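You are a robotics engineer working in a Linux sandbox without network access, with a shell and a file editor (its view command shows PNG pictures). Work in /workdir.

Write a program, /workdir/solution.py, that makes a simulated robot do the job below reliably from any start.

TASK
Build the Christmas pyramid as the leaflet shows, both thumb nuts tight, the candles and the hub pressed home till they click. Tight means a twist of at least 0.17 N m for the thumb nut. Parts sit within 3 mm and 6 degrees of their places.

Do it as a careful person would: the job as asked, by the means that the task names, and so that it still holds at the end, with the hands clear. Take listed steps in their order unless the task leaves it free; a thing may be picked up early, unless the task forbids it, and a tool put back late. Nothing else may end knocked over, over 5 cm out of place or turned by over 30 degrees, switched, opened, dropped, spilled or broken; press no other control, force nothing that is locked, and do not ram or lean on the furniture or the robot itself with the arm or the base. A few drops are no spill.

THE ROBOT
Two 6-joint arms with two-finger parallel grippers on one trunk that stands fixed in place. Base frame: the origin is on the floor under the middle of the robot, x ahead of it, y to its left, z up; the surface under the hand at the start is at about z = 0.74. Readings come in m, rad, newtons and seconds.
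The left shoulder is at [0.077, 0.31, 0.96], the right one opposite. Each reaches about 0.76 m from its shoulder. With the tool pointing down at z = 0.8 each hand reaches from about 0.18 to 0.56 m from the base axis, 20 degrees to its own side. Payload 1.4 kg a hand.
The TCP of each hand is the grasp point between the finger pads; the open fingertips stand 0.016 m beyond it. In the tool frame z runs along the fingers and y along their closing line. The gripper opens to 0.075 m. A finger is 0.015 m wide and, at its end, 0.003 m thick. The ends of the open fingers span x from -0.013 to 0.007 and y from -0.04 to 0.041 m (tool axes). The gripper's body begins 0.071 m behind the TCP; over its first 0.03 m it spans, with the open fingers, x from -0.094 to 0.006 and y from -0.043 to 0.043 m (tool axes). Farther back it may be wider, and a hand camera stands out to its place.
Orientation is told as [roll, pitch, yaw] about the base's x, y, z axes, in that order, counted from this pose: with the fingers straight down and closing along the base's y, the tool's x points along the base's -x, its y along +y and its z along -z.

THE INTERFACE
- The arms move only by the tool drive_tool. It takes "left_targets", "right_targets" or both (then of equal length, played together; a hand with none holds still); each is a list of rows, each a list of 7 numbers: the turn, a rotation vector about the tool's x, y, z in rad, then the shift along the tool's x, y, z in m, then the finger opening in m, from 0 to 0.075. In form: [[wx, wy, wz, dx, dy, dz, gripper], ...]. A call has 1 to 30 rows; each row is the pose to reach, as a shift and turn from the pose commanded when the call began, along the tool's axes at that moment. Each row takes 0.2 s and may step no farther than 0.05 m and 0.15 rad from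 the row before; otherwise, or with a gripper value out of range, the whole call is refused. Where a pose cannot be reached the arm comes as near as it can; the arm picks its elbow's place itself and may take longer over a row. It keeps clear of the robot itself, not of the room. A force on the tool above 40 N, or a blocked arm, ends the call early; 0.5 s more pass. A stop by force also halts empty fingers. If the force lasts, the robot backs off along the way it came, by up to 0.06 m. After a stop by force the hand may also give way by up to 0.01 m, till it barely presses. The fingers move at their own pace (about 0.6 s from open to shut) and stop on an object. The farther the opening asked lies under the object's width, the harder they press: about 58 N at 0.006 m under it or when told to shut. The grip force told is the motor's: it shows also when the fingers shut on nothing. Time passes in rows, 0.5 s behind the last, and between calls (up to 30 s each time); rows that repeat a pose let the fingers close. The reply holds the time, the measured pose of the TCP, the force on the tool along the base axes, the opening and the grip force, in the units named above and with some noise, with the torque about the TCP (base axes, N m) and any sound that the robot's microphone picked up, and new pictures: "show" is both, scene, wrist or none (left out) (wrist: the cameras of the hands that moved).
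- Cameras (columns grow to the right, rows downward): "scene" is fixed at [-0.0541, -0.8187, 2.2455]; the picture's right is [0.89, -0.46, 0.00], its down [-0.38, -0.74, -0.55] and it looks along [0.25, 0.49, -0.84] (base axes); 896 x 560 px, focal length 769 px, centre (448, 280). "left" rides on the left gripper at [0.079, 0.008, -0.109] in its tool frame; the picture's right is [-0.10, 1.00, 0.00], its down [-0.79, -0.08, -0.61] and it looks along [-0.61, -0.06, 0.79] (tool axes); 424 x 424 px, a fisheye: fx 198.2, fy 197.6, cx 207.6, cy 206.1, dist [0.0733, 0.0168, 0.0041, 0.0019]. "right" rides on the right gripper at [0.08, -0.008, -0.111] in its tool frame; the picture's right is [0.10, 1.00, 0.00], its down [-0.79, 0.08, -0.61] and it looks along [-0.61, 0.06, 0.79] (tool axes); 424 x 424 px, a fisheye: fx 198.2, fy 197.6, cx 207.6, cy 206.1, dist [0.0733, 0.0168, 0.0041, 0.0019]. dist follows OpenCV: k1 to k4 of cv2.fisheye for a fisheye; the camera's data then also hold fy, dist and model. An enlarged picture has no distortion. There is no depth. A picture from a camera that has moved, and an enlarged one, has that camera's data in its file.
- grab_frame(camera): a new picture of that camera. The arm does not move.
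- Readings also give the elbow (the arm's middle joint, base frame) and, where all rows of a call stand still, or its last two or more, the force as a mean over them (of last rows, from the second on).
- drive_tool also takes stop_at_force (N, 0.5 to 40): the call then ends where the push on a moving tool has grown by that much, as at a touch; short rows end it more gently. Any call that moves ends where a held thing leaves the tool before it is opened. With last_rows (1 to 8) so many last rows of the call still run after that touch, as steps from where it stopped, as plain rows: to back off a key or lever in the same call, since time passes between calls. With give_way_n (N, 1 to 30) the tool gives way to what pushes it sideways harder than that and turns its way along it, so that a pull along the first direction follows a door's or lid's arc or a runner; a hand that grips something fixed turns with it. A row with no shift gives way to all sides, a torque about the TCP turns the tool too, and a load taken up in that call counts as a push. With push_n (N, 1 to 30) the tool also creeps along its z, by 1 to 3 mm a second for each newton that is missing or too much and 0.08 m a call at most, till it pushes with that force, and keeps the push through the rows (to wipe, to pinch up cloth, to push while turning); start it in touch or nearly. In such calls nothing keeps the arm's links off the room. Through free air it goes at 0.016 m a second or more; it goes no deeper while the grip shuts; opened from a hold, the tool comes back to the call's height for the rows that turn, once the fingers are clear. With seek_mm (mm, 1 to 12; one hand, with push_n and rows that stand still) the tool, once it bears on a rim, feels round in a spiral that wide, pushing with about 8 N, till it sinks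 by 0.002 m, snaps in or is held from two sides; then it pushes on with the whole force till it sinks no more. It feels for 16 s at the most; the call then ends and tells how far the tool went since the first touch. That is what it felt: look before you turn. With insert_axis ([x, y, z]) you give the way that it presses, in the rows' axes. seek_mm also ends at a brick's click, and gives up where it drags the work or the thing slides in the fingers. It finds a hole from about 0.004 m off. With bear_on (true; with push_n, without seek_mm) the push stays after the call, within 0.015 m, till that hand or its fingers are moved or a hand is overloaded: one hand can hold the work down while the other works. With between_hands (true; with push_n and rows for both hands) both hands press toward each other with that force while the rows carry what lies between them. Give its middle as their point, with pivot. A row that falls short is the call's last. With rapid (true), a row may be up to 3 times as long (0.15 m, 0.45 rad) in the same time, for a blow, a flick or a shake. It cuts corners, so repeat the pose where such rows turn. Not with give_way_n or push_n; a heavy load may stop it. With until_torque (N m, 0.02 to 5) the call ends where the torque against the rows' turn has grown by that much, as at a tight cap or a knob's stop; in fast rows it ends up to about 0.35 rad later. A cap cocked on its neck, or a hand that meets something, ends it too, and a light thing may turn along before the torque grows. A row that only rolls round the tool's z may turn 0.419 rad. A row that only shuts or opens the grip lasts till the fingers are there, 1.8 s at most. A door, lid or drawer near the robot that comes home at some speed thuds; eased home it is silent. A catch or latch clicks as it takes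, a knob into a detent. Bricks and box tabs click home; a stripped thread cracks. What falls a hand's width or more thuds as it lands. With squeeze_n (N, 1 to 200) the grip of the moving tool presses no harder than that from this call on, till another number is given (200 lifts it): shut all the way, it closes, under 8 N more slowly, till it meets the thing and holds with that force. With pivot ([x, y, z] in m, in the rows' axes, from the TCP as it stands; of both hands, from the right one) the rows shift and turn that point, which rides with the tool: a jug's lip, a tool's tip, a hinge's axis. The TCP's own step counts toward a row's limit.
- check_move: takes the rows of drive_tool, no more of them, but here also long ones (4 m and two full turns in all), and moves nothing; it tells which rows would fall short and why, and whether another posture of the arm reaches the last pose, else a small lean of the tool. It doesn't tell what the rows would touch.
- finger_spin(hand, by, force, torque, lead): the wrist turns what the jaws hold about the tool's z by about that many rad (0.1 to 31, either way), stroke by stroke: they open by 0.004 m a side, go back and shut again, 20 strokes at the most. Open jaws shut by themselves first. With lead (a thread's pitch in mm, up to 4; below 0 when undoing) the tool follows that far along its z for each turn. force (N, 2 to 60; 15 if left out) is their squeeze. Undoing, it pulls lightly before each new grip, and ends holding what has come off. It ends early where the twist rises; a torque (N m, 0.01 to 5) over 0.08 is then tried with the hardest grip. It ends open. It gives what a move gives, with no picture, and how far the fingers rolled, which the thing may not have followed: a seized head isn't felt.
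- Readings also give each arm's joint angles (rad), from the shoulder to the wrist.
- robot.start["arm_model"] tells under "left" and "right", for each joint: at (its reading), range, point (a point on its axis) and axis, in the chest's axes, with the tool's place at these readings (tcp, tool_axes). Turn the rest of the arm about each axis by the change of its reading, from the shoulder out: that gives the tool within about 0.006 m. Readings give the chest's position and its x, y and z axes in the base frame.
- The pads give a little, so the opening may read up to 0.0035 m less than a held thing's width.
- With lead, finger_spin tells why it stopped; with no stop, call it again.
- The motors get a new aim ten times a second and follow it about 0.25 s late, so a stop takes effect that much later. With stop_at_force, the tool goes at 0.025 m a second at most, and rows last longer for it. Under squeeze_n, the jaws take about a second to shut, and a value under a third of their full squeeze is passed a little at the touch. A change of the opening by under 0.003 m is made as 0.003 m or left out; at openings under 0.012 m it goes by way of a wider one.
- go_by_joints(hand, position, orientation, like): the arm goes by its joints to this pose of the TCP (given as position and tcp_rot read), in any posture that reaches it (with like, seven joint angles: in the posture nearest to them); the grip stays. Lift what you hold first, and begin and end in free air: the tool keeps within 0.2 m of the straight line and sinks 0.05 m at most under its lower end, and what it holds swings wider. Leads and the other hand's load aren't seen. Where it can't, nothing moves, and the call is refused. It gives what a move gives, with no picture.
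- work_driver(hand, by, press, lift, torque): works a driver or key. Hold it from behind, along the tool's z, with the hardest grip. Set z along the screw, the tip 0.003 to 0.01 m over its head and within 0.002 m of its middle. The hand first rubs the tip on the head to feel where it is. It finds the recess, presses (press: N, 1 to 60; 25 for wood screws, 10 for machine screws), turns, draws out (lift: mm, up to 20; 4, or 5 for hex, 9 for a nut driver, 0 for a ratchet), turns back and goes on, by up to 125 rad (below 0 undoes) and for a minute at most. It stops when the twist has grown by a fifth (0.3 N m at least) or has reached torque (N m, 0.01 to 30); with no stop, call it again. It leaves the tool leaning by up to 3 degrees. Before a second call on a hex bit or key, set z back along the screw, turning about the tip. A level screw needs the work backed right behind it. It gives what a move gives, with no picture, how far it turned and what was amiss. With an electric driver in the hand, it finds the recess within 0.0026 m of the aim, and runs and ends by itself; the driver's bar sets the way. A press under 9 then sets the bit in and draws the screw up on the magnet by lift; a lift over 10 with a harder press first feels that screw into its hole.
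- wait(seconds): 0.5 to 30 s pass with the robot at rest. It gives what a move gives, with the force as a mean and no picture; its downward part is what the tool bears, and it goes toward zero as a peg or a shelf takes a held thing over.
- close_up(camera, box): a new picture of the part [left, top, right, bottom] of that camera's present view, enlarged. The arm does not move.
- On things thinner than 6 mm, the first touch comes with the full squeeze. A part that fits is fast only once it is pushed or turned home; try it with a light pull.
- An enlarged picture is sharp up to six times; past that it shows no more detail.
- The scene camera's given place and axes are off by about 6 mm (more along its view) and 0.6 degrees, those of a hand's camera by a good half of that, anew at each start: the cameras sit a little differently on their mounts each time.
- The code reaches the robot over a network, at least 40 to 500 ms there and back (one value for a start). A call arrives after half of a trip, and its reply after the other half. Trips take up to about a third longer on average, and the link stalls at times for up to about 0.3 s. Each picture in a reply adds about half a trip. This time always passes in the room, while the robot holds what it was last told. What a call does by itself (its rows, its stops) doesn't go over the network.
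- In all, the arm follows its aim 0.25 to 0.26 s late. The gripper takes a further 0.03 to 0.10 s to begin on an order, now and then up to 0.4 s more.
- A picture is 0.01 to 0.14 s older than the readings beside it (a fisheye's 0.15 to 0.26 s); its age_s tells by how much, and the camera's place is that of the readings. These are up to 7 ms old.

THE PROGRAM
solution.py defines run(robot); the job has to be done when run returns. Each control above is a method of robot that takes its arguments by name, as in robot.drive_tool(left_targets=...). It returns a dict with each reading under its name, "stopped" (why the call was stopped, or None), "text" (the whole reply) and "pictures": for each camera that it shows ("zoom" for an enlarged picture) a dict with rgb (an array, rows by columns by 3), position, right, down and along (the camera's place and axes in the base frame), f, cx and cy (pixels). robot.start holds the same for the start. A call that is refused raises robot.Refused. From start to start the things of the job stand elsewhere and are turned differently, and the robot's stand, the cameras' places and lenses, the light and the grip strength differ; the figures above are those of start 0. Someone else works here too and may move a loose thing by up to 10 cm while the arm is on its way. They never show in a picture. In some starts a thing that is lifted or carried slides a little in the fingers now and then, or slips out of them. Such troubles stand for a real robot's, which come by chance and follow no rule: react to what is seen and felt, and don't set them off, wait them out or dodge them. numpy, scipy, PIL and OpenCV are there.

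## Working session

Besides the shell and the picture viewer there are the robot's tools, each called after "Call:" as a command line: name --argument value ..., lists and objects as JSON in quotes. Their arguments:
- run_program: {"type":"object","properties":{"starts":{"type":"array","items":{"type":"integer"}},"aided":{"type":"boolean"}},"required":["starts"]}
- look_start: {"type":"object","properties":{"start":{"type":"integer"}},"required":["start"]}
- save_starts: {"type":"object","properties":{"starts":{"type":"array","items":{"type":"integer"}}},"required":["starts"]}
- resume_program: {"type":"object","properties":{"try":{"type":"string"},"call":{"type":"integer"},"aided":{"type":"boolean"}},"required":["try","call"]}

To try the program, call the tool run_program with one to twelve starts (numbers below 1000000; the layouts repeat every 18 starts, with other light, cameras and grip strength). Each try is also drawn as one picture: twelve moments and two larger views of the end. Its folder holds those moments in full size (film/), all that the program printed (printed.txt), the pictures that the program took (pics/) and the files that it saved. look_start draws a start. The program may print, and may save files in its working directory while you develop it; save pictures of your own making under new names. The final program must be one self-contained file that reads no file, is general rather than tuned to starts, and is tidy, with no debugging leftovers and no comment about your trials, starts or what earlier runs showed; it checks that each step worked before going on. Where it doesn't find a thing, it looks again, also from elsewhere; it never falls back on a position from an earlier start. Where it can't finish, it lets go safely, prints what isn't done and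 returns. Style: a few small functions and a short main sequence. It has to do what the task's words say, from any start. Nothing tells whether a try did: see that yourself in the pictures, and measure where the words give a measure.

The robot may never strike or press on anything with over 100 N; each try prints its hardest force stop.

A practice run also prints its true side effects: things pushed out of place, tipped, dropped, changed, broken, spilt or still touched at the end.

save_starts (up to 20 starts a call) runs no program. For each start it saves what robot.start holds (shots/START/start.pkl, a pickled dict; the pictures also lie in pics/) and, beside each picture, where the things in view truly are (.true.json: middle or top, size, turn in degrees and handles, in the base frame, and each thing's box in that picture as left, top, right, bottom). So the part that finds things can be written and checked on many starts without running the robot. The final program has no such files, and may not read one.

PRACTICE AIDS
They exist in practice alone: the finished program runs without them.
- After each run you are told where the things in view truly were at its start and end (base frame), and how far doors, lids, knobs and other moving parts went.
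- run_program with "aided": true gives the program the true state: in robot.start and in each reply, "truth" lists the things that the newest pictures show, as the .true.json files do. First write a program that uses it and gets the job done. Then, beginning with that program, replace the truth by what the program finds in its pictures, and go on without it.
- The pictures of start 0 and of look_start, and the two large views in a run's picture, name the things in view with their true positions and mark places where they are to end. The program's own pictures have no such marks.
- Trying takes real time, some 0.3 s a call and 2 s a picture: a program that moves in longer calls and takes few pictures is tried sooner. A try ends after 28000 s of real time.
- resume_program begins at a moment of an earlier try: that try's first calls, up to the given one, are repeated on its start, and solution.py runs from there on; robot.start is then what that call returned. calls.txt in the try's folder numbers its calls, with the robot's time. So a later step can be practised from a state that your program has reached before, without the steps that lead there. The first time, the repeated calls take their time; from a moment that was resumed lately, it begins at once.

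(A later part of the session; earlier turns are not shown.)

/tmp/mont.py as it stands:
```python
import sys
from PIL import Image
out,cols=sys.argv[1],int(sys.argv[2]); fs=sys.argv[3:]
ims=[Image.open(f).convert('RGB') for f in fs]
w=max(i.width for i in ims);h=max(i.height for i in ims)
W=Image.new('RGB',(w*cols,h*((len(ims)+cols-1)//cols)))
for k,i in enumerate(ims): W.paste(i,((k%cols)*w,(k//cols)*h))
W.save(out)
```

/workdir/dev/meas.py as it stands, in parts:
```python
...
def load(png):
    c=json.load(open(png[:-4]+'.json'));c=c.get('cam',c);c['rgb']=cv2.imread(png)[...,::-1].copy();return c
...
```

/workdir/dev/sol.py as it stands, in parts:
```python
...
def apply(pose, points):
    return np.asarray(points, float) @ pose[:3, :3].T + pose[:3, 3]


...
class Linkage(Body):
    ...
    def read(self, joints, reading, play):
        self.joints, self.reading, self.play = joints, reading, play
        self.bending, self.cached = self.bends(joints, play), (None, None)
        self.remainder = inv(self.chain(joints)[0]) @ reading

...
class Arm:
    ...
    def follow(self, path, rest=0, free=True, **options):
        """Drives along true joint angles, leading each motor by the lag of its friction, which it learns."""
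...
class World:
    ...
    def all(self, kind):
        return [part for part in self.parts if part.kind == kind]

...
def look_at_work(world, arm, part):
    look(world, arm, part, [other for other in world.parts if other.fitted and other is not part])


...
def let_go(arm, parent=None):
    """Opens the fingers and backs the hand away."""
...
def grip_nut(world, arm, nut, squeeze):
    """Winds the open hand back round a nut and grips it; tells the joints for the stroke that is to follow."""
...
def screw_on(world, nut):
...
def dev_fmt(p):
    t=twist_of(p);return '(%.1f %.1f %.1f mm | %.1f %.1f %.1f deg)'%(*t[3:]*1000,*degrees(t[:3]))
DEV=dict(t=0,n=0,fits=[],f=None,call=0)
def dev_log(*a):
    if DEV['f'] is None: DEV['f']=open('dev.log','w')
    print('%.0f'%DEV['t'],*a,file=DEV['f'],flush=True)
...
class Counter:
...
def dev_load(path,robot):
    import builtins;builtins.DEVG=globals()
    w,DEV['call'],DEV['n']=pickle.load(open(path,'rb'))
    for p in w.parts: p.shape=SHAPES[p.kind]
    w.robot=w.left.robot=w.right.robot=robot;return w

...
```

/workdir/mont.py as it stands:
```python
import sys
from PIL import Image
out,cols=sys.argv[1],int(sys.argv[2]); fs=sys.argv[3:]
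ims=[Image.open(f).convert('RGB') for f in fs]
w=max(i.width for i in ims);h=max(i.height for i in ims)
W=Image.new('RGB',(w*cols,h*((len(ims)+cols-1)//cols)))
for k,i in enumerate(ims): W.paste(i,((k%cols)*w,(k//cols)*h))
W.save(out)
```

```bash
cd /workdir/dev; cat p10*.py devtools.py x4.py x6.py build.py
```

```text
# ---------------------------------------------------------------- picking and putting

class Step:
    """A step of the leaflet: the seats of one kind of part on its host, and how deep their holes are (mm)."""

    def __init__(self, world, kind, host, seats, depth, push=0, spindle=None):
        self.parts, self.kind, self.host, self.seats = world.all(kind), kind, host, seats
        self.depth, self.push, self.spindle = depth * MM, push, spindle
        self.rise = self.depth + (0.044 if spindle else 0.016)

    def goals(self):
        """Every pose on the host that the next part may take."""
        taken = [part.local[:3, 3] for part in self.parts if part.fitted]
        return np.array([seat @ symmetry for seat in self.seats for symmetry in SYMMETRIES[self.kind]
                         if all(norm(seat[:3, 3] - place) > 9 * MM for place in taken)])

    def mouths(self, goal):
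        """Where the part's origin is when it meets each of its holes or pins, as points on some body."""
        return [(self.spindle, 0.139 * Z)] * bool(self.spindle) + [(self.host, goal[:3, 3] + self.depth * Z)]


def look(world, arm, part, others=()):
    """Takes an enlarged picture of a part and of what is near it; fails if the part is not where it should be."""
    points = np.vstack([other.cloud[::7] for other in (*others, part)])
    view = world.shoot(arm, points[norm(points - part.middle, axis=1) < part.shape.radius + 0.06])
    if part not in world.see(view, [*others, part]):
        raise Trouble(f'the {part.kind} is not seen where it should be')


def look_at_work(world, arm, part):
    look(world, arm, part, [other for other in world.parts if other.fitted and other is not part])


def settle_in_pads(part, grasp):
    """Where a part comes to lie in the tool's frame when the pads close on it."""
    pinch = apply(part.local @ grasp.pose, (0.016 - grasp.depth) * Z)
    if part.kind in ('vane', 'bar'):
        straighten = swing((part.local @ grasp.pose)[:3, 1], Y)
    else:
        straighten = swing(part.local[:3, 2], part.local[:3, 2] * (1, 0, 1))
    part.local = shift(-pinch[1] * Y) @ turn(straighten, pinch) @ part.local
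    part.loosen(spread((1, 1, 1.5), (0.5, 0.3, 0.5)), part.parent.pose @ shift(pinch))


def close_on(world, arm, part, grasp, squeeze=40):
    """Brings the open fingers round a part, by sight, and shuts them."""
    arm.grasp = grasp
    travel(world, arm, backed(part.pose @ grasp.pose, grasp.clear), grasp.wide)
    for distance in (0.014, 0):
        look(world, arm, part)
        arm.slide(backed(part.pose @ grasp.pose, distance), pace=7 * MM)
    dev_log('grasp error', dev_fmt(inv(part.pose @ grasp.pose) @ arm.pose))  #DEV
    arm.grip(0, squeeze_n=squeeze)
    if abs(arm.width - grasp.width + MM) > 3.5 * MM:
        raise Trouble(f'the {part.kind} is not in the fingers')


def take(arm, part):
    part.attach(arm.hand)
    settle_in_pads(part, arm.grasp)
    arm.held, arm.clicked, part.fitted = part, False, False


def pick(world, arm, part, grasp):
    park(world, world.other(arm))
    close_on(world, arm, part, grasp)
    take(arm, part)
    arm.slide(raised(arm.pose, 0.03), pace=7 * MM)
    look(world, arm, part)
    dev_log('in hand', dev_fmt(part.local @ grasp.pose))  #DEV


def let_go(arm, parent=None):
    """Opens the fingers and backs the hand away."""
    if arm.held:
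        arm.held.attach(parent)
    arm.held = None
    arm.grip(arm.grasp.ajar)
    arm.slide(backed(arm.pose, arm.grasp.clear), pace=8 * MM)


def as_held(arm):
    grasp = arm.grasp
    return Grasp(grasp.kind, inv(arm.held.local), grasp.width, grasp.depth, grasp.cost)


def find_mouth(world, arm, attitude, body, point):
    """Lowers the held part lightly on a hole, aiming anew by sight, till it goes in."""
    part = arm.held

    def over(height):
        return frame(attitude()[:3, :3], apply(body.pose, point) + stray + height * MM * Z) @ inv(part.local)

    def sunk():
        return (apply(body.pose, point)[2] - part.pose[2, 3]) / MM

    for attempt in range(12):
        stray = np.r_[RANDOM.standard_normal(2), 0] * min(0.25 * max(attempt - 1, 0), 1.2) * MM
        arm.slide(over(5), pace=5 * MM, free=False)
        look_at_work(world, arm, part)
        dev_log('hover', (part.pose[:3, 3] - apply(body.pose, point)) * 1000)  #DEV
        arm.slide(over(2.5), over(-8), pace=2.6 * MM, free=False)
        dev_log('PECK', part.kind, attempt, (part.pose[:3, 3] - apply(body.pose, point)) * 1000)  #DEV
        if 1 < sunk() < 5:
            arm.bear(3, part.pose[:3, 3])
            look_at_work(world, arm, part)
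            dev_log('  nudged', (part.pose[:3, 3] - apply(body.pose, point)) * 1000)  #DEV
        if sunk() > 4:
            return
    raise Trouble(f'the {part.kind} does not go in')


def put(world, arm, step):
    part, (cost, goal) = arm.held, put_cost(Room(world, arm), step, as_held(arm))
    if cost == np.inf:
        raise Trouble(f'the {part.kind} cannot be put in its place as it is held')

    def seated():
        return step.host.pose @ goal

    travel(world, arm, raised(seated() @ inv(part.local), step.rise))
    look_at_work(world, arm, part)
    for body, point in step.mouths(goal):
        find_mouth(world, arm, seated, body, point)
    for height in (0.012, -0.002):
        if (part.pose - seated())[2, 3] > max(height + 3 * MM, MM):
            arm.slide(raised(seated() @ inv(part.local), height), pace=6 * MM, free=False)
            look_at_work(world, arm, part)
            dev_log('lowered', dev_fmt(inv(seated()) @ part.pose))  #DEV
    for force in (0.7 * step.push, step.push):
        if force and not arm.clicked:
            arm.bear(force, part.pose[:3, 3])
            arm.bear(0, part.pose[:3, 3])
    let_go(arm, step.host)
    part.loosen(spread(1, (0.5, 0.5, 1)))
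    part.fitted = True
    look_at_work(world, arm, part)
    dev_log('LEFT', part.kind, dev_fmt(inv(seated()) @ part.pose), arm.clicked)  #DEV


# ---------------------------------------------------------------- the nuts

TWIST = 0.25


def spin_poses(arm, nut):
    """Tool poses straight over a nut, in the order of the longest stroke that the arm can make there."""
    heading = np.arctan2(*(nut.middle - arm.linkage.shoulder)[1::-1])
    poses = np.array([tool_pose(apply(nut.pose, 0.0245 * Z), yaw=yaw) for yaw in heading + np.arange(2.2, -2.2, -0.14)])
    gaps = np.flatnonzero(np.r_[True, arm.awkwardness(poses) == np.inf, True])
    longest = np.diff(gaps).argmax()
    return poses[gaps[longest]:gaps[longest + 1] - 1]


def hold_base(world, arm, nut):
    """Presses the base down with the shut fingers, far from a nut and clear of the hand that turns it."""
    base, poses = world.base, []
    for angle, lean, stray, yaw in product(radians((120, 135, 150, -120, -135, -150)), radians((15, 30, 45)),
                                           radians((-50, 0, 50)), radians(range(0, 360, 30))):
        outward = rotation(angle * Z) @ unit((nut.middle - base.middle) * (1, 1, 0))
        tilt = rotation(lean * np.cross(Z, rotation(stray * Z) @ outward))
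        spot = base.pose[:3, 3] + 0.063 * outward + 0.023 * Z
        poses.append(backed(frame(tilt @ rotation(yaw * Z) @ DOWN, spot), 0.016))
    k = easiest(Room(world, arm, spin_poses(world.other(arm), nut)[::3]), poses, 0, 0.04, 0.01)[1]
    if k is None:
        raise Trouble('the base cannot be held')
    park(world, world.other(arm))
    spot = inv(base.pose) @ poses[k]
    travel(world, arm, backed(poses[k], 0.04), 0)
    look_at_work(world, arm, base)
    arm.slide(base.pose @ spot, raised(base.pose @ spot, -0.007), pace=6 * MM, free=False)
    arm.bear(10, apply(arm.pose, 0.016 * Z))


def grip_nut(world, arm, nut, squeeze):
    """Winds the open hand back round a nut and grips it; tells the joints for the stroke that is to follow."""
    poses = spin_poses(arm, nut)
    now = np.argmax([np.trace(inv(pose) @ arm.pose) for pose in poses])
    arm.follow(arm.solve(poses[now::-1]))
    look_at_work(world, arm, nut)
    poses = spin_poses(arm, nut)
    arm.slide(poses[0], free=False)
    arm.grip(0, squeeze_n=squeeze)
    if abs(arm.width - 0.024) > 3 * MM:
        raise Trouble('the nut is not in the fingers')
    return arm.solve(raised(poses[1:], -1.5 * MM))


def run_down(world, arm, nut):
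    """Turns a nut till it meets the bar; tells the twist that the wrist reads while it runs freely."""
    twists = [0.08]
    for _ in range(24):
        path = grip_nut(world, arm, nut, 20)
        try:
            arm.follow(path, free=False, until_torque=0.1)
            twists.append(arm.torque)
        except Trouble:
            arm.pin_aim()
            return np.median(twists)
        finally:
            arm.grip(arm.grasp.wide)
            dev_log('STROKE', len(path), np.array(twists), dev_fmt(nut.local))  #DEV
    raise Trouble('the nut does not run down')


def tighten(world, arm, nut, idle):
    twists = [0, 0]
    for joints in grip_nut(world, arm, nut, 50):
        arm.follow([(arm.joints + joints) / 2, joints], free=False)
        twists.append(arm.torque - idle)
        dev_log('TW', '%.2f' % twists[-1], arm.lead * 1000, dev_fmt(world.base.pose))  #DEV
        if min(twists[-2:]) > TWIST:
            return
    raise Trouble('the nut does not get tight')


def screw_on(world, nut):
    arm = world.left if nut.middle[1] > world.base.middle[1] else world.right
    holder, arm.grasp = world.other(arm), grasps('nut')[0]
    hold_base(world, holder, nut)
    travel(world, arm, raised(spin_poses(arm, nut)[0], 0.025), arm.grasp.wide)
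    look_at_work(world, arm, nut)
    arm.slide(spin_poses(arm, nut)[0], pace=6 * MM)
    tighten(world, arm, nut, run_down(world, arm, nut))
    let_go(arm)
    holder.bear(0, holder.pose[:3, 3])
    holder.slide(backed(holder.pose, 0.04), free=False)


# ======== dev tools
import pickle,time,json
np.set_printoptions(precision=2,suppress=True,linewidth=170)
KIND={'pyramid base':'base','turntable':'turntable','column':'column','battery candle':'candle','cross bar':'bar','thumb nut':'nut','vane hub':'hub','vane':'vane'}
def dev_truth(s):
    T={}
    for c in['scene','left','right']:
        for t in json.load(open(f'/workdir/shots/{s%18}/pics/000_{c}.true.json'))['things']: T[(t['name'],tuple(t['centre']))]=t
    return list(T.values())
def dev_poses(s):
    T=dev_truth(s);out=[]
    for t in T:
        if t['tilt']==0 and t['name'] in KIND:
            k=KIND[t['name']];R=rotation(Z*radians(t['yaw']+30*(k=='turntable')));P=frame(R,t['centre']-R@SHAPES[k].middle)
            if k=='vane': P[2,3]=.756
            out.append((k,P))
    col=sorted([t for t in T if t['name']=='column'],key=lambda t:t['centre'][0]);R=rotation(Z*radians(col[0]['yaw']+90))
    out.append(('board',frame(R,np.r_[col[0]['centre'][:2],.74]-R@[.042,-.06,0])))
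    V=[t for t in T if t['name']=='vane'];yaws=[t['yaw'] for t in V];y=max(yaws,key=yaws.count);R=rotation(Z*radians(y+90))
    P=np.array([t['centre'] for t in V if t['yaw']==y])@R;out.append(('board',frame(R,R@np.array([P[:,0].max()-.030,P[:,1].min()+.051,.74]))))
    return out
def dev_draw(view,solids,shown=None,z=1):
    im=cv2.resize(view.rgb,None,fx=z,fy=z,interpolation=cv2.INTER_CUBIC).copy()
    for sh,p in (solids if shown is None else shown):
        for u in Outline(view,sh,p,solids).pixels: cv2.circle(im,tuple(int(v) for v in np.round(((u+.5)*z-.5)*16)),13,(0,0,255),-1,cv2.LINE_AA,4)
    return im[...,::-1]
def dev_fmt(p):
    t=twist_of(p);return '(%.1f %.1f %.1f mm | %.1f %.1f %.1f deg)'%(*t[3:]*1000,*degrees(t[:3]))
DEV=dict(t=0,n=0,fits=[],f=None,call=0)
def dev_log(*a):
    if DEV['f'] is None: DEV['f']=open('dev.log','w')
    print('%.0f'%DEV['t'],*a,file=DEV['f'],flush=True)
def dev_call(arm,poses,options,r):
    DEV['t']=r['t'];P=tool_pose(r[arm.name+'_position'],*r[arm.name+'_tcp_rot'])
    extra=[l for l in r['text'].split('\n') if not l.startswith(('t:','left_','right_','chest','left joints','right joints'))]
    DEV.get('quiet') or dev_log('  drive',arm.name[0],len(poses),{k:(np.round(v,2).tolist()) for k,v in options.items()} or '','at',P[:3,3]*1000,'aim-at',(poses[-1]-P)[:3,3]*1000,'F',r[arm.name+'_force'],'w %.1f'%(r[arm.name+'_gripper_width']*1000),r[arm.name+'_gripper_force'],r['stopped'] or '',*extra)
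def dev_fit(w,f):
    if f.count:
        cam=f.outline.view.camera
        old=f.part.pose,cam.pose;w.belief.step(f.before,f.change);now=f.part.pose,cam.pose;f.undo()
        d=inv(inv(old[1])@old[0])@inv(now[1])@now[0]
        DEV['fits'].append('%s %.2f/%d s%.1f d%.1f/%.1f'%(f.part.kind[:4],f.share,f.count,f.surprise,norm(d[:3,3])*1000,degrees(norm(rotvec(d)))))
def dev_views(w,view,parts,found):
    S=w.solids();DEV['n']+=1
    cv2.imwrite('v%03d.jpg'%DEV['n'],dev_draw(view,S,[p.solid for p in parts]),[1,88]);dev_log('see v%03d'%DEV['n'],' | '.join(DEV['fits']));DEV['fits']=[]
    with open('views.pkl','ab') as f:
        pickle.dump(dict(n=DEV['n'],png=cv2.imencode('.png',view.rgb)[1],focal=view.focal,centre=view.centre,bend=view.bend,white=view.white,cam=view.camera.pose,
            parts=[(p.kind,p.pose,p in found) for p in w.known()],hands=[(a.side,a.pose,[g.pose for g in a.fingers]) for a in w.arms]),f)
def dev_start(): return int(os.getcwd().split('start')[-1].split('_')[0])
def dev_seed(w,s):
    for k,P in dev_poses(s):
        p=[p for p in w.all(k) if not p.known][0];p.known=True
        p.put(P,spread((.02,.02,1) if k in('board','base') else (.7,.7,1),(1,1,.1 if k in('board','base') else .5)))
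class Counter:
    def __init__(s,robot): s.robot=robot;s.start=robot.start;s.Refused=robot.Refused
    def __getattr__(s,k):
        if k.startswith('__'): raise AttributeError(k)
        f=getattr(s.robot,k)
        def g(**a):
            r=f(**a);DEV['call']+=1
            if 'truth' in r and r['truth']: DEV['truth']=r['truth']
            return r
        return g
def dev_save(w,tag=''):
    import copy
    rb=w.robot;w.robot=w.left.robot=w.right.robot=None
    sh=[(p,p.shape) for p in w.parts]
    for p,_ in sh: p.shape=None
    def enc(o): return (type(o).__name__,id(o))
    import io
    class P(pickle.Pickler):
        def reducer_override(s,o):
            if isinstance(o,type) and globals().get(o.__name__) is o and o.__module__==__name__: return (eval,("__import__('builtins').DEVG[%r]"%o.__name__,))
            return NotImplemented
    P(open('w%04d.pkl'%DEV['call'],'wb')).dump((w,DEV['call'],DEV['n']))
    for p,s in sh: p.shape=s
    w.robot=w.left.robot=w.right.robot=rb;dev_log('SAVED call',DEV['call'],tag)
def dev_load(path,robot):
    import builtins;builtins.DEVG=globals()
    w,DEV['call'],DEV['n']=pickle.load(open(path,'rb'))
    for p in w.parts: p.shape=SHAPES[p.kind]
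    w.robot=w.left.robot=w.right.robot=robot;return w
SURVEY=[((.36,.25,.99),0,-20,0),((.33,.25,.98),0,0,-60),((.38,.08,.99),0,-25,-35),((.50,.22,.98),15,-30,-20),((.36,.3,.98),-10,-5,45)]
def survey(w,arm):
    s=arm.side
    for k,(p,r,pi_,y) in enumerate(SURVEY):
        travel(w,arm,tool_pose(np.array(p)*(1,s,1),radians(r*s),radians(pi_),radians(y*s)),.075 if k==0 else .02)
        w.see(w.shoot(arm),w.known()[:3]+arm.fingers+w.known()[3:])
        if k<2: w.see(w.shoot(arm,np.vstack([apply(f.pose,[[0,0,.016],[0,0,-.02]]) for f in arm.fingers])),arm.fingers)
    park(w,arm)
def make_steps(w):
    base,tt,hub=w.base,w.all('turntable')[0],w.all('hub')[0];at=lambda *p: shift(np.array(p)*MM)
    return [Step(w,'turntable',base,[at(0,0,18)],10),Step(w,'candle',base,[at(0,y,18.5) for y in(62,-62)],10.2,30),
      Step(w,'column',base,[at(x,0,58.6) for x in(62,-62)],108.4),Step(w,'bar',base,[at(0,0,106.6)],22.4,spindle=tt),
      Step(w,'nut',base,[at(x,0,117.6) for x in(62,-62)],6.4),Step(w,'hub',tt,[at(0,0,122)],12,30),
      Step(w,'vane',hub,[turn(Z*k*pi/3)@at(19,0,17.2) for k in range(6)],11)]
def run(robot): pass
exec(open('/workdir/dev/x4.py').read().split('def run')[0])
def run(robot):
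    global TWIST
    w=dev_load('/workdir/runs/016_start3/w0258.pkl',Counter(robot));arm=w.right;part=[p for p in w.all('nut') if p.fitted][0]
    for a in w.arms: a.clicked=False
    TWIST=1.2
    let_go(arm);screw_on(w,part)
import glob,sys,re
src=''.join(open(f).read() for f in sorted(glob.glob('/workdir/dev/p[0-9][0-9]_*.py')))
if 'final' in sys.argv:
    src=''.join(l for l in src.splitlines(True) if not l.rstrip().endswith('#DEV'))
else:
    src+=open('/workdir/dev/devtools.py').read()
    for a in sys.argv[1:]: src+='\n'+open(f'/workdir/dev/{a}').read()
open('/workdir/dev/sol.py','w').write(src)
```

Call:
resume_program --try "016_start3" --call 258

```text
start 3: the program crashed; ended at 604 s after 51 calls; force stops 0; side effects: pyramid nut0 is still touched; picture: runs/019_start3/film.png
truly, at the start (base frame, m): pyramid base middle [0.418, 0.012, 0.802], turned -91.0 degrees; turntable middle [0.535, 0.305, 0.813], turned -90.0 degrees; column middle [0.497, 0.2, 0.789], turned -90.0 degrees; column middle [0.563, 0.2, 0.789], turned -90.0 degrees; cross bar middle [0.331, 0.363, 0.761], turned -76.0 degrees; vane middle [0.338, -0.137, 0.762], turned -112.0 degrees; vane middle [0.334, -0.273, 0.762], turned -96.0 degrees; vane middle [0.412, -0.178, 0.762], turned -96.0 degrees; vane middle [0.402, -0.28, 0.762], turned -96.0 degrees; vane middle [0.48, -0.185, 0.762], turned -96.0 degrees; vane middle [0.47, -0.287, 0.762], turned -96.0 degrees; thumb nut middle [0.541, -0.148, 0.768], turned -141.0 degrees; battery candle middle [0.425, 0.3, 0.776], turned -90.0 degrees; thumb nut middle [0.586, -0.209, 0.768], turned -104.0 degrees; battery candle middle [0.425, 0.22, 0.776], turned -90.0 degrees; vane hub middle [0.573, -0.314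, 0.781], turned -110.0 degrees
truly, at the end (base frame, m): pyramid base middle [0.365, -0.099, 0.802], turned 50.0 degrees; turntable middle [0.365, -0.099, 0.825], turned 22.0 degrees; column middle [0.406, -0.052, 0.799], turned 42.0 degrees; column middle [0.325, -0.146, 0.799], turned 45.0 degrees; cross bar middle [0.366, -0.098, 0.847], turned 50.0 degrees; vane middle [0.309, -0.211, 0.762], turned -105.0 degrees; vane middle [0.319, -0.347, 0.762], turned -89.0 degrees; vane middle [0.386, -0.244, 0.762], turned -89.0 degrees; vane middle [0.387, -0.346, 0.762], turned -89.0 degrees; vane middle [0.454, -0.244, 0.762], turned -89.0 degrees; vane middle [0.455, -0.346, 0.762], turned -89.0 degrees; thumb nut middle [0.405, -0.051, 0.864], turned 10.0 degrees; battery candle middle [0.318, -0.059, 0.791], turned 124.0 degrees; thumb nut middle [0.561, -0.255, 0.768], turned -97.0 degrees; battery candle middle [0.413, -0.139, 0.791], turned -77.0 degrees; vane hub middle [0.561, -0.36, 0.781], turned -103.0 degrees
Traceback (most recent call last):
  File "solution.py", line 1391, in run
    let_go(arm);screw_on(w,part)
                ~~~~~~~~^^^^^^^^
  File "solution.py", line 1296, in screw_on
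    tighten(world, arm, nut, run_down(world, arm, nut))
    ~~~~~~~^^^^^^^^^^^^^^^^^^^^^^^^^^^^^^^^^^^^^^^^^^^^
  File "solution.py", line 1286, in tighten
    raise Trouble('the nut does not get tight')
<run_path>.Trouble: the nut does not get tight
```

```bash
cd /workdir/runs/019_start3; grep -v miss dev.log | cut -c1-230 | head -100; tail -3 ../016_start3/printed.txt
```

```text
532   drive r 1  at [400.1 -51.7 873.5] aim-at [1.11 0.45 2.02] F [0.2, 0.7, -0.5] w 34.7 0.0 
534   drive r 6  at [400.5 -52.3 907.1] aim-at [1.24 0.75 9.99] F [5.5, 2.8, -0.8] w 34.7 0.0 
534 travel right 0 [4. 4.]
539   drive r 18  at [ 259.4 -421.7  989.3] aim-at [-3.82 -1.39  0.61] F [4.6, -0.7, 1.0] w 34.7 0.0 
539 travel left 0 [4. 4.]
544   drive l 19  at [372.6  88.  790.8] aim-at [-2.02  0.35 -2.9 ] F [0.1, 0.7, 2.3] w 0.4 0.2 
544 see v090 turn 0.76/142 s1.1 d0.8/0.3 | bar 0.75/52 s3.8 d0.9/0.5 | colu 0.82/76 s1.3 d0.4/0.2 | colu 0.76/22 s3.9 d1.4/0.4 | cand 0.74/21 s2.4 d0.6/0.4 | cand 0.80/66 s1.4 d0.3/0.1 | nut 0.77/59 s0.9 d0.6/0.1 | MOVED | base 0.
547   drive l 11  at [406.1  73.7 764.1] aim-at [-3.57  1.33 -7.08] F [-1.7, 0.2, 2.4] w 0.4 0.0 
549   drive l 7  at [403.7  75.3 761.2] aim-at [-53.39  36.13 -47.49] F [-2.3, 1.3, 9.9] w 0.1 0.1 
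549 travel right 0 [4. 4.]
556   drive r 35  at [414.6 -95.9 909.1] aim-at [-11.91  56.59 -11.91] F [-7.5, -5.3, -2.9] w 38.7 0.1 
558   drive r 35  at [398.6 -44.1 898.9] aim-at [ 4.09  4.79 -1.71] F [-3.4, -4.4, -1.0] w 38.7 0.1 
558 see v091 base 0.88/40 s1.7 d1.4/0.4 | turn 0.78/201 s1.9 d0.4/0.2 | bar 0.82/101 s4.7 d0.7/0.5 | colu 0.78/60 s1.7 d0.3/0.2 | colu 0.63/43 s3.5 d0.6/0.1 | cand 0.79/57 s1.4 d0.2/0.6 | nut 0.88/135 s2.5 d0.5/0.4
560   drive r 6  at [402.6 -47.4 876.6] aim-at [ 1.68 -3.05 -7.33] F [2.4, 3.4, 2.1] w 38.7 0.1 
561   drive r 1  at [404.  -47.8 874.1] aim-at [ 4.91  0.2  -0.87] F [-4.7, -4.3, -0.2] w 38.7 0.0 
561 see v092 base 0.82/23 s2.0 d1.4/0.2 | turn 0.80/213 s1.8 d0.2/0.2 | bar 0.83/93 s4.5 d0.6/0.5 | colu 0.80/66 s1.7 d0.1/0.1 | colu 0.73/46 s3.4 d0.6/0.2 | nut 0.81/133 s2.4 d0.5/0.1
563   drive r 2  at [403.6 -45.1 874.8] aim-at [0.04 0.54 6.05] F [2.7, 1.6, -1.0] w 38.7 0.1 
564   drive r 1 {'squeeze_n': 20} at [403.6 -45.7 876. ] aim-at [1.1  0.88 0.29] F [2.0, 1.5, 0.1] w 23.8 17.2 
566   drive r 29 {'until_torque': 0.1} at [404.8 -45.3 875.8] aim-at [-6.01 -0.8   3.44] F [3.7, 3.5, 1.2] w 23.8 15.8 stopped in row 3 (right hand): the torque grew by the amount asked; the commanded pose is now the measured one 
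567   drive r 1 {'pin': 1} at [405.  -45.8 875.7] aim-at [-0.2  0.5  0.1] F [-0.9, 0.4, 0.6] w 23.8 15.7 
568   drive r 1  at [405.3 -46.1 875.6] aim-at [0.78 0.56 1.57] F [-3.0, -1.9, -1.0] w 38.9 0.1 
568 STROKE 29 [0.08] (61.9 0.1 111.3 mm | 0.1 0.1 -17.9 deg)
569   drive r 2  at [403.6 -45.2 876.4] aim-at [ 0.41 -0.09  3.45] F [7.0, 7.9, -0.4] w 38.9 0.1 
569 see v093 base 0.79/24 s1.9 d2.3/0.4 | turn 0.78/204 s8.4 d0.2/2.3 | bar 0.82/96 s2.1 d0.5/0.2 | colu 0.79/63 s3.9 d0.5/0.2 | colu 0.69/47 s1.9 d0.2/0.2 | nut 0.82/133 s2.8 d0.5/0.2
570   drive r 2  at [405.7 -46.6 876. ] aim-at [-0.19  0.69  4.08] F [5.5, 5.8, 0.0] w 38.9 0.1 
572   drive r 1 {'squeeze_n': 50} at [405.7 -46.6 875.7] aim-at [1.   0.18 1.66] F [0.1, 2.1, -0.2] w 23.8 46.3 
573   drive r 2  at [402.8 -44.8 875.8] aim-at [ 0.26 -0.67 -4.32] F [-3.8, -5.0, 0.2] w 23.8 46.5 
573 TW 0.06 [  2.1   19.95 -13.73   8.99   8.38  15.25] (419.0 6.4 740.3 mm | -0.0 0.2 -107.2 deg)
574   drive r 2  at [402.7 -45.4 875.4] aim-at [ 0.8  -0.59 -3.79] F [-6.3, -5.8, -0.9] w 23.8 46.5 
574 TW 0.02 [  1.81  17.21 -11.01   5.05  10.14  11.45] (419.0 6.4 740.3 mm | -0.0 0.2 -107.2 deg)
575   drive r 2  at [404.4 -46.1 875.6] aim-at [ 1.17 -2.78 -3.94] F [-1.9, -2.3, 0.6] w 23.8 46.2 
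575 TW -0.01 [-2.3  14.51 -5.89  3.29 11.35 13.7 ] (419.0 6.4 740.3 mm | -0.0 0.2 -107.2 deg)
576   drive r 2  at [405.2 -47.4 875.4] aim-at [ 2.09 -4.05 -3.69] F [-8.6, -6.1, -0.5] w 23.8 46.4 
576 TW -0.04 [-6.7  12.97 -4.64  2.32  9.97 12.1 ] (419.0 6.4 740.3 mm | -0.0 0.2 -107.2 deg)
577   drive r 2  at [405.1 -49.  875.4] aim-at [ 2.29 -2.87 -3.65] F [-5.3, -3.2, 0.1] w 23.8 46.4 
577 TW -0.01 [ -4.96  18.18 -13.47   6.93  10.6   15.32] (419.0 6.4 740.3 mm | -0.0 0.2 -107.2 deg)
578   drive r 2  at [404.7 -49.4 875.4] aim-at [ 2.74 -2.92 -3.62] F [-6.1, -4.9, 0.9] w 23.8 46.9 
578 TW 0.03 [-6.84 14.97 -9.02  1.71  7.87 11.47] (419.0 6.4 740.3 mm | -0.0 0.2 -107.2 deg)
579   drive r 2  at [405.  -49.5 875.3] aim-at [ 1.38 -2.05 -3.87] F [-5.1, -4.9, 1.2] w 23.8 46.4 
579 TW 0.05 [-6.49 13.48 -6.84  0.95  0.4  15.81] (419.0 6.4 740.3 mm | -0.0 0.2 -107.2 deg)
580   drive r 2  at [404.6 -50.7 875.4] aim-at [ 1.8  -1.39 -3.9 ] F [-5.5, -3.4, 0.2] w 23.8 46.7 
580 TW 0.03 [-5.47 14.14 -7.96 -0.43  1.61 12.84] (419.0 6.4 740.3 mm | -0.0 0.2 -107.2 deg)
582   drive r 2  at [405.1 -51.2 875.5] aim-at [ 1.67 -1.9  -3.83] F [-6.4, -5.0, 0.0] w 23.8 46.1 
582 TW -0.02 [-4.88  9.85 -0.72 -5.54  5.73 15.43] (419.0 6.4 740.3 mm | -0.0 0.2 -107.2 deg)
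583   drive r 2  at [405.7 -49.8 875.4] aim-at [ 4.47 -1.8  -4.15] F [-3.3, -1.7, 1.7] w 23.8 46.8 
583 TW 0.11 [ -8.4   16.56 -11.63  -6.57  10.12  29.37] (419.0 6.4 740.3 mm | -0.0 0.2 -107.2 deg)
584   drive r 2  at [405.9 -48.  875.4] aim-at [ 0.96 -6.51 -3.61] F [-9.3, -6.6, 0.2] w 23.8 46.9 
584 TW 0.19 [-11.68  10.97  -1.55   8.21  10.46  26.58] (419.0 6.4 740.3 mm | -0.0 0.2 -107.2 deg)
585   drive r 2  at [407.9 -48.1 875.8] aim-at [-1.3  -6.78 -4.04] F [-3.4, -2.5, 0.4] w 23.8 46.3 
585 TW 0.15 [-9.42 13.54 -3.11 17.74  9.86 26.81] (419.0 6.4 740.3 mm | -0.0 0.2 -107.2 deg)
586   drive r 2  at [408.6 -49.4 875.7] aim-at [-2.3  -5.81 -3.97] F [-4.7, -4.8, -0.6] w 23.8 46.6 
586 TW 0.13 [-6.19 15.05 -5.73 21.78  9.63 23.05] (419.0 6.4 740.3 mm | -0.0 0.2 -107.2 deg)
587   drive r 2  at [408.6 -50.2 875.5] aim-at [-5.73 -7.56 -6.77] F [-2.5, -2.1, 0.1] w 23.8 46.6 
587 TW 0.12 [-5.54 14.17  9.43 21.45  9.85 29.25] (419.0 6.4 740.3 mm | -0.0 0.2 -107.2 deg)
588   drive r 2  at [409.4 -51.1 875.7] aim-at [-7.66 -7.38 -7.71] F [6.0, 4.4, 4.1] w 23.8 46.4 
588 TW 0.15 [-3.56 16.07 10.88 25.82  9.03 32.75] (419.0 6.4 740.3 mm | -0.0 0.2 -107.2 deg)
589   drive r 2  at [407.8 -49.4 875.8] aim-at [-5.29 -7.63  0.65] F [3.4, 4.1, 0.6] w 23.8 45.8 
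589 TW 0.13 [-8.09 -6.78 14.02 23.86  5.46 25.27] (419.0 6.4 740.3 mm | -0.0 0.2 -107.2 deg)
590   drive r 2  at [408.1 -47.1 875.7] aim-at [-5.68 -9.22  4.19] F [1.0, 1.7, -0.3] w 23.7 45.8 
590 TW 0.12 [-11.75 -10.53   6.52  39.14   3.23  26.22] (419.0 6.4 740.3 mm | -0.0 0.2 -107.2 deg)
592   drive r 2  at [408.7 -46.4 875.8] aim-at [-6.71 -9.92  4.03] F [-0.9, 0.0, -1.9] w 23.6 44.3 
592 TW 0.11 [-12.7   -9.37   5.65  45.23   0.37  22.38] (419.0 6.4 740.3 mm | -0.0 0.2 -107.2 deg)
593   drive r 2  at [410.2 -46.7 876.5] aim-at [-9.68 -7.96  3.52] F [3.7, 4.0, 0.1] w 23.4 43.9 
593 TW 0.24 [ -8.58 -10.94  11.13  46.06  -7.06  27.11] (419.0 6.4 740.3 mm | -0.0 0.2 -107.2 deg)
594   drive r 2  at [410.4 -46.3 876.9] aim-at [-10.38  -8.1    3.12] F [11.6, 6.9, 0.1] w 23.4 44.8 
594 TW 0.23 [ -9.11 -13.19  16.48  43.88 -10.12  25.13] (419.0 6.4 740.3 mm | -0.0 0.2 -107.2 deg)
595   drive r 2  at [410.2 -46.7 876.6] aim-at [-10.53  -7.61   3.36] F [6.7, 4.7, 1.0] w 23.4 44.3 
595 TW 0.17 [ -8.04 -18.05  22.84  38.39  -9.4   28.65] (419.0 6.4 740.3 mm | -0.0 0.2 -107.2 deg)
596   drive r 2  at [409.6 -46.8 877.3] aim-at [-10.31  -7.28   2.61] F [10.2, 8.5, 1.7] w 23.4 43.7 
596 TW 0.10 [ -7.06 -14.72  19.27  39.29  -8.81  23.61] (419.0 6.4 740.3 mm | -0.0 0.2 -107.2 deg)
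597   drive r 2  at [406.4 -47.6 876.9] aim-at [-7.49 -6.18  2.94] F [5.9, 5.3, 0.4] w 23.6 43.7 
597 TW 0.10 [ -8.6  -10.     8.87  37.78  -9.95  22.95] (419.0 6.4 740.3 mm | -0.0 0.2 -107.2 deg)
598   drive r 2  at [404.  -49.1 876.6] aim-at [-5.39 -4.4   3.15] F [0.1, 0.8, -0.6] w 23.4 44.3 
598 TW 0.12 [-6.39 -4.51 -2.47 37.19 -8.04 17.52] (419.0 6.4 740.3 mm | -0.0 0.2 -107.2 deg)
599   drive r 2  at [404.1 -49.  876.3] aim-at [-5.76 -4.19  3.34] F [6.7, 4.8, 0.2] w 23.6 44.4 
599 TW 0.08 [ -6.52  -8.82   3.59  32.8  -10.83  19.89] (419.0 6.4 740.3 mm | -0.0 0.2 -107.2 deg)
600   drive r 2  at [404.1 -50.2 875.7] aim-at [-5.95 -2.65  3.81] F [2.9, 2.2, -1.4] w 23.4 44.7 
600 TW 0.04 [ -2.49 -16.03  12.53  21.08  -9.85  19.85] (419.0 6.4 740.3 mm | -0.0 0.2 -107.2 deg)
602   drive r 2  at [403.1 -47.9 876. ] aim-at [-4.22  1.23  3.48] F [9.8, 4.2, 1.1] w 23.4 44.1 
602 TW 0.15 [  3.66 -15.23  12.22   5.11 -10.13  18.05] (419.0 6.4 740.3 mm | -0.0 0.2 -107.2 deg)
603   drive r 2  at [402.9 -46.8 876.2] aim-at [-4.86  1.43  3.24] F [7.8, 4.4, 0.7] w 23.4 44.4 
603 TW 0.07 [  4.73 -17.56  16.74   0.17 -10.84  10.37] (419.0 6.4 740.3 mm | -0.0 0.2 -107.2 deg)
604   drive r 2  at [402.5 -46.5 876.1] aim-at [-4.54  1.53  3.3 ] F [2.6, 1.0, -0.3] w 23.4 44.0 
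604 TW 0.07 [  4.2  -20.22  20.89  -5.5  -12.33  11.83] (419.0 6.4 740.3 mm | -0.0 0.2 -107.2 deg)
```

View /workdir/runs/019_start3/film.png

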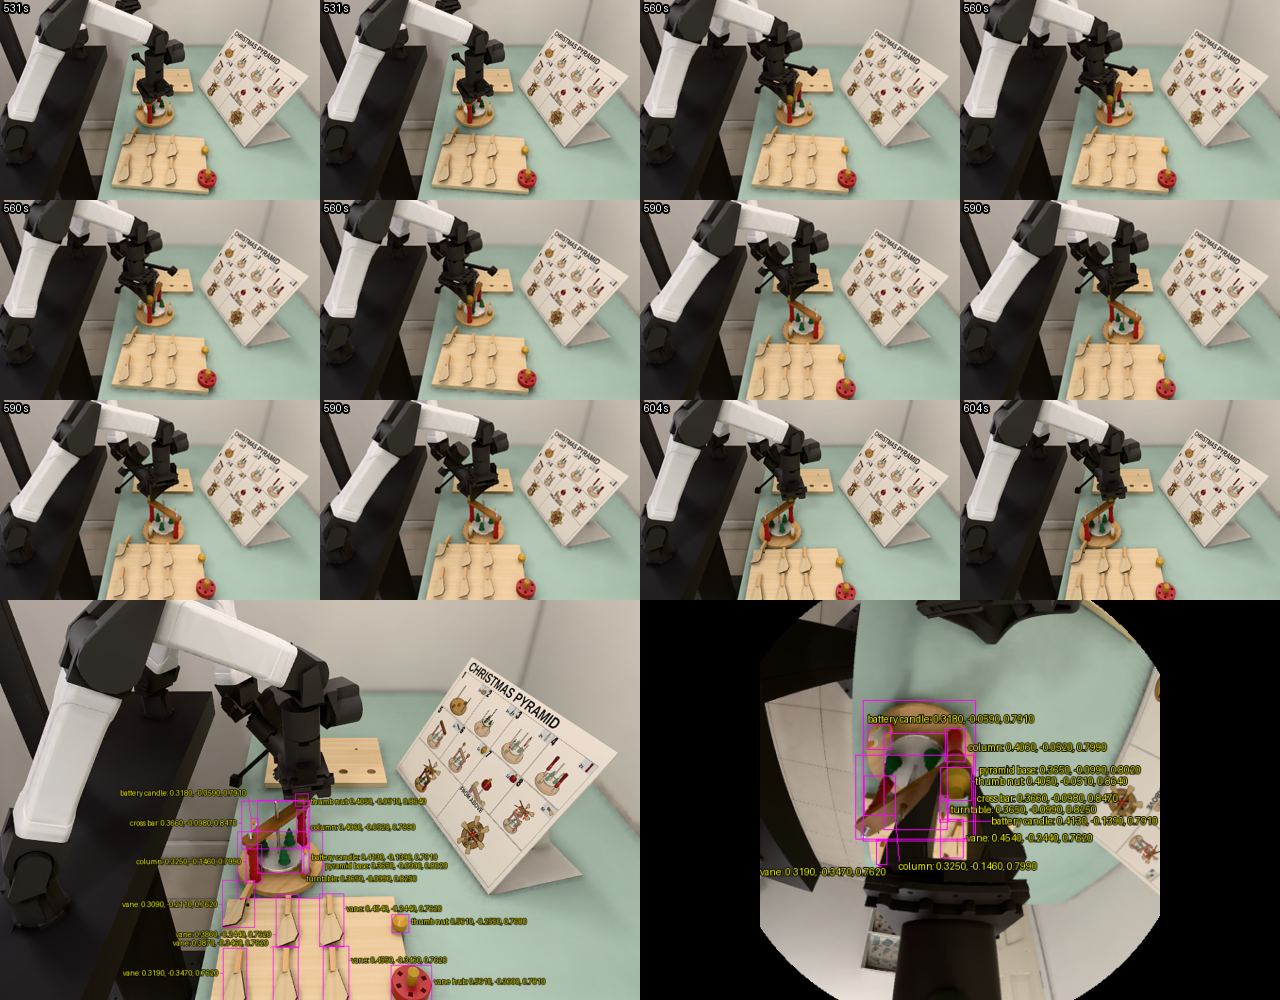

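```bash
cd /workdir/runs/019_start3; ls film; python3 /workdir/mont.py /tmp/m.png 2 v090.jpg v091.jpg v092.jpg v093.jpg; grep -n "miss" dev.log | head -8; grep v090 dev.log
```

```text
00_531s.png
01_531s.png
02_560s.png
03_560s.png
04_560s.png
05_560s.png
06_590s.png
07_590s.png
08_590s.png
09_590s.png
10_604s.png
11_604s.png
3:534      miss [ 1.  0. -2.  3.  0. -1.] [-0.3 -1.  -1.   1.   0.  -0.1] [ 0.06  0.2  -0.46]
6:539      miss [-10.  13.  -4.  -1. -13.  -5.] [-1. -1.  1.  1.  1. -1.] [-1.08  1.37  2.12]
9:544      miss [-3. -5. -3.  3. -4. -3.] [ 1.  1.  1. -1.  1.  1.] [-1.51  0.32 -2.39]
12:547      miss [ 3.  6.  2. 21.  1. -4.] [-1.   1.  -0.6 -1.  -1.   1. ] [ 5.81 -2.29  5.99]
17:558      miss [-3.  5. -6. -3.  8.  0.] [ 1.  1. -1. -1. -1. -1.] [-3.02  0.67  0.1 ]
20:560      miss [ 3.  7. -3. -2.  3.  2.] [-1.  1.  1. -1.  1.  1.] [-1.2   0.01  1.62]
22:561      miss [ 2. -3.  3. -2.  3. -2.] [-0.8  1.  -1.  -1.   1.   1. ] [ 0.35 -0.2  -0.61]
25:563      miss [ 2. -5.  6. -1.  1.  6.] [ 1. -1.  1. -1.  1. -1.] [ 1.82  0.2  -0.13]
544 see v090 turn 0.76/142 s1.1 d0.8/0.3 | bar 0.75/52 s3.8 d0.9/0.5 | colu 0.82/76 s1.3 d0.4/0.2 | colu 0.76/22 s3.9 d1.4/0.4 | cand 0.74/21 s2.4 d0.6/0.4 | cand 0.80/66 s1.4 d0.3/0.1 | nut 0.77/59 s0.9 d0.6/0.1 | MOVED | base 0.58/86 s0.9 d1.7/0.1
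```

View /tmp/m.png

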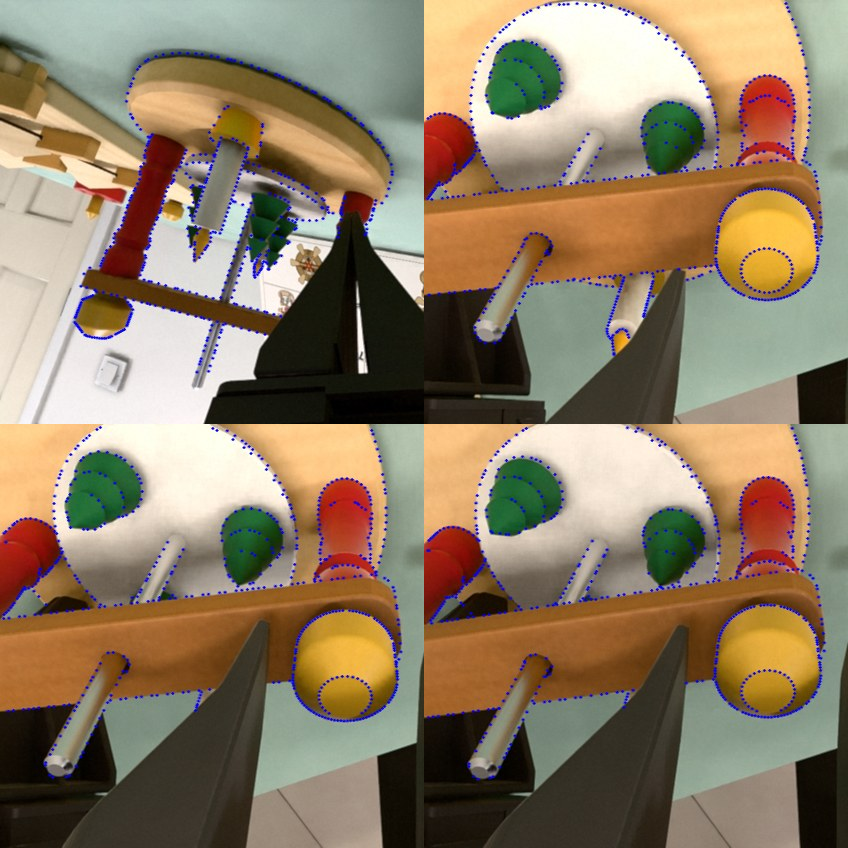

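```bash
cd /workdir/runs/019_start3; export PYTHONPATH=$PYTHONPATH:/workdir/dev; cat > /tmp/a.py <<'E'
from sol import *
f=open('views.pkl','rb');V=[]
while True:
    try: V.append(pickle.load(f))
    except EOFError: break
for v in V:
    base=[p for k,p,_ in v['parts'] if k=='base'][0]
    side,pose,fing=v['hands'][0]
    rel=inv(base)@pose
    print(v['n'],dev_fmt(base),'tool z',rel[:3,2],'x',rel[:3,0],'tips',apply(rel,[[.006,0,.016],[-.0055,0,.016],[-.018,0,-.002]])*1000)
E
python3 /tmp/a.py; python3 - <<'E'
from PIL import Image
a=[Image.open(f'/workdir/runs/019_start3/film/{n}.png') for n in ('02_560s','06_590s')]
print(a[0].size)
o=Image.new('RGB',(1200,600))
for i,im in enumerate(a): o.paste(im.crop((300,130,600,430)).resize((600,600),Image.LANCZOS),(600*i,0))
o.save('/tmp/m.png')
E
```

```text
90 (419.0 6.4 740.2 mm | -0.1 0.1 -107.4 deg) tool z [ 0.12  0.69 -0.71] x [ 0.34 -0.7  -0.63] tips [[-57.58 -64.67  44.83]
 [-61.48 -56.59  52.03]
 [-67.88 -60.26  72.66]]
91 (419.1 6.2 740.3 mm | -0.0 0.1 -107.6 deg) tool z [ 0.12  0.72 -0.69] x [ 0.36 -0.68 -0.64] tips [[-53.6  -31.41  15.37]
 [-57.73 -23.62  22.76]
 [-64.39 -28.03  43.16]]
92 (419.0 6.3 740.3 mm | -0.0 0.1 -107.5 deg) tool z [ 0.12  0.72 -0.69] x [ 0.36 -0.68 -0.64] tips [[-53.58 -31.31  15.33]
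 [-57.71 -23.52  22.72]
 [-64.38 -27.94  43.12]]
93 (419.0 6.4 740.3 mm | -0.0 0.2 -107.2 deg) tool z [ 0.12  0.72 -0.69] x [ 0.36 -0.68 -0.64] tips [[-53.58 -31.11  15.3 ]
 [-57.68 -23.3   22.68]
 [-64.37 -27.69  43.08]]
(640, 400)
```

View /tmp/m.png

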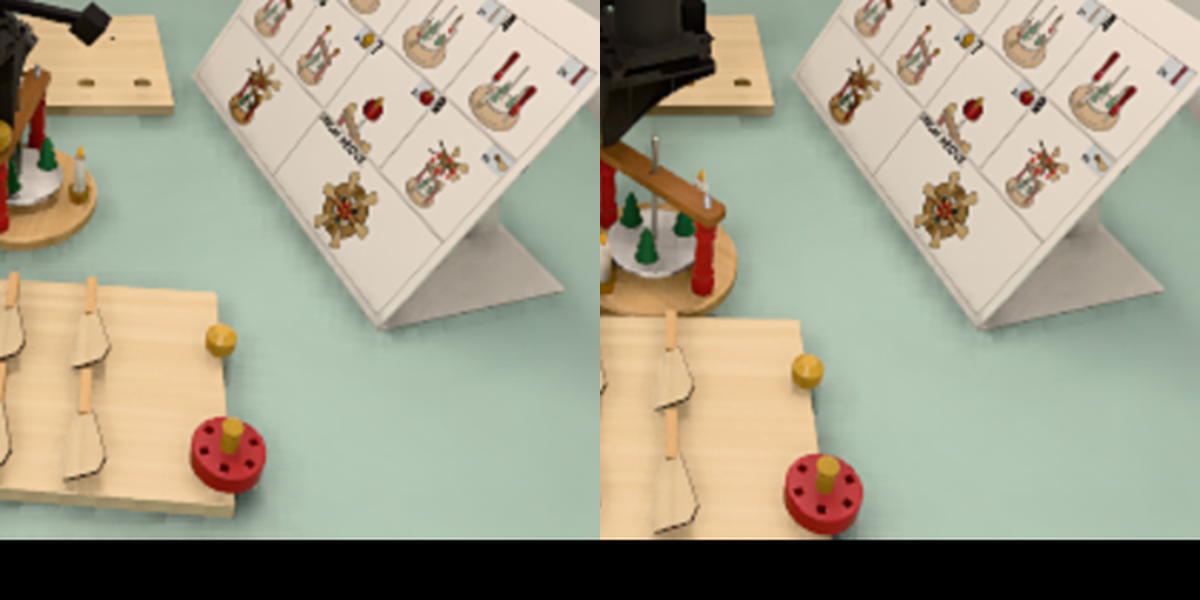

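```bash
cd /workdir/runs/019_start3; sed -n 255,285p calls.txt | cut -c1-150; cd /workdir/dev; python3 - <<'E'
s=open('devtools.py').read()
s=s.replace("r[arm.name+'_gripper_force'],r['stopped']","r[arm.name+'_gripper_force'],*(['OTHER',np.array(r[o+'_position'])*1000,r[o+'_force']] if DEV.get('both') and (o:='left' if arm.name=='right' else 'right') else []),r['stopped']")
open('devtools.py','w').write(s)
E
cat > x6.py <<'E'
exec(open('/workdir/dev/x4.py').read().split('def run')[0])
def tighten(world, arm, nut, idle):
    twists = [0, 0]
    for joints in grip_nut(world, arm, nut, 50)[:6]:
        arm.follow([(arm.joints + joints) / 2, joints], free=False)
        twists.append(arm.torque - idle)
        dev_log('TW', '%.2f' % twists[-1], arm.lead * 1000, dev_fmt(world.base.pose))  #DEV
    look_at_work(world,arm,nut)
    raise SystemExit
def run(robot):
    global TWIST
    DEV['both']=1
    w=dev_load('/workdir/runs/016_start3/w0258.pkl',Counter(robot));arm=w.right;part=[p for p in w.all('nut') if p.fitted][0]
    for a in w.arms: a.clicked=False
    TWIST=1.2
    let_go(arm);screw_on(w,part)
E
python3 build.py x6.py && cp sol.py ../solution.py
```

```text
255 520.3 s drive_tool
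256 529.8 s drive_tool
257 530.6 s drive_tool
258 530.8 s close_up
259 532.4 s drive_tool
260 534.2 s drive_tool
261 539.2 s drive_tool
262 544.0 s drive_tool
263 544.1 s close_up
264 547.3 s drive_tool
265 549.4 s drive_tool
266 556.5 s drive_tool
267 558.2 s drive_tool
268 558.4 s close_up
269 560.5 s drive_tool
270 561.4 s drive_tool
271 561.6 s close_up
272 562.9 s drive_tool
273 564.4 s drive_tool
274 565.7 s drive_tool
275 566.6 s go_by_joints
276 567.5 s drive_tool
277 568.6 s drive_tool
278 568.8 s close_up
279 570.1 s drive_tool
280 571.5 s drive_tool
281 572.6 s drive_tool
282 573.8 s drive_tool
283 574.9 s drive_tool
284 576.1 s drive_tool
285 577.2 s drive_tool
```

Call:
resume_program --try "016_start3" --call 258

```text
start 3: the program ran to its end; ended at 579 s after 29 calls; force stops 0; side effects: pyramid nut0 is still touched; picture: runs/020_start3/film.png
truly, at the start (base frame, m): pyramid base middle [0.418, 0.012, 0.802], turned -91.0 degrees; turntable middle [0.535, 0.305, 0.813], turned -90.0 degrees; column middle [0.497, 0.2, 0.789], turned -90.0 degrees; column middle [0.563, 0.2, 0.789], turned -90.0 degrees; cross bar middle [0.331, 0.363, 0.761], turned -76.0 degrees; vane middle [0.338, -0.137, 0.762], turned -112.0 degrees; vane middle [0.334, -0.273, 0.762], turned -96.0 degrees; vane middle [0.412, -0.178, 0.762], turned -96.0 degrees; vane middle [0.402, -0.28, 0.762], turned -96.0 degrees; vane middle [0.48, -0.185, 0.762], turned -96.0 degrees; vane middle [0.47, -0.287, 0.762], turned -96.0 degrees; thumb nut middle [0.541, -0.148, 0.768], turned -141.0 degrees; battery candle middle [0.425, 0.3, 0.776], turned -90.0 degrees; thumb nut middle [0.586, -0.209, 0.768], turned -104.0 degrees; battery candle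 middle [0.425, 0.22, 0.776], turned -90.0 degrees; vane hub middle [0.573, -0.314, 0.781], turned -110.0 degrees
truly, at the end (base frame, m): pyramid base middle [0.455, -0.023, 0.802], turned -152.0 degrees; turntable middle [0.455, -0.023, 0.825], turned 179.0 degrees; column middle [0.4, -0.051, 0.799], turned -160.0 degrees; column middle [0.51, 0.005, 0.799], turned -158.0 degrees; cross bar middle [0.455, -0.023, 0.847], turned -152.0 degrees; vane middle [0.338, -0.137, 0.762], turned -112.0 degrees; vane middle [0.334, -0.273, 0.762], turned -96.0 degrees; vane middle [0.412, -0.178, 0.762], turned -96.0 degrees; vane middle [0.402, -0.28, 0.762], turned -96.0 degrees; vane middle [0.48, -0.185, 0.762], turned -96.0 degrees; vane middle [0.47, -0.287, 0.762], turned -96.0 degrees; thumb nut middle [0.401, -0.052, 0.864], turned -178.0 degrees; battery candle middle [0.484, -0.078, 0.791], turned -78.0 degrees; thumb nut middle [0.586, -0.209, 0.768], turned -104.0 degrees; battery candle middle [0.427, 0.032, 0.791], turned 81.0 degrees; vane hub middle [0.573, -0.314, 0.781], turned -110.0 degrees
```

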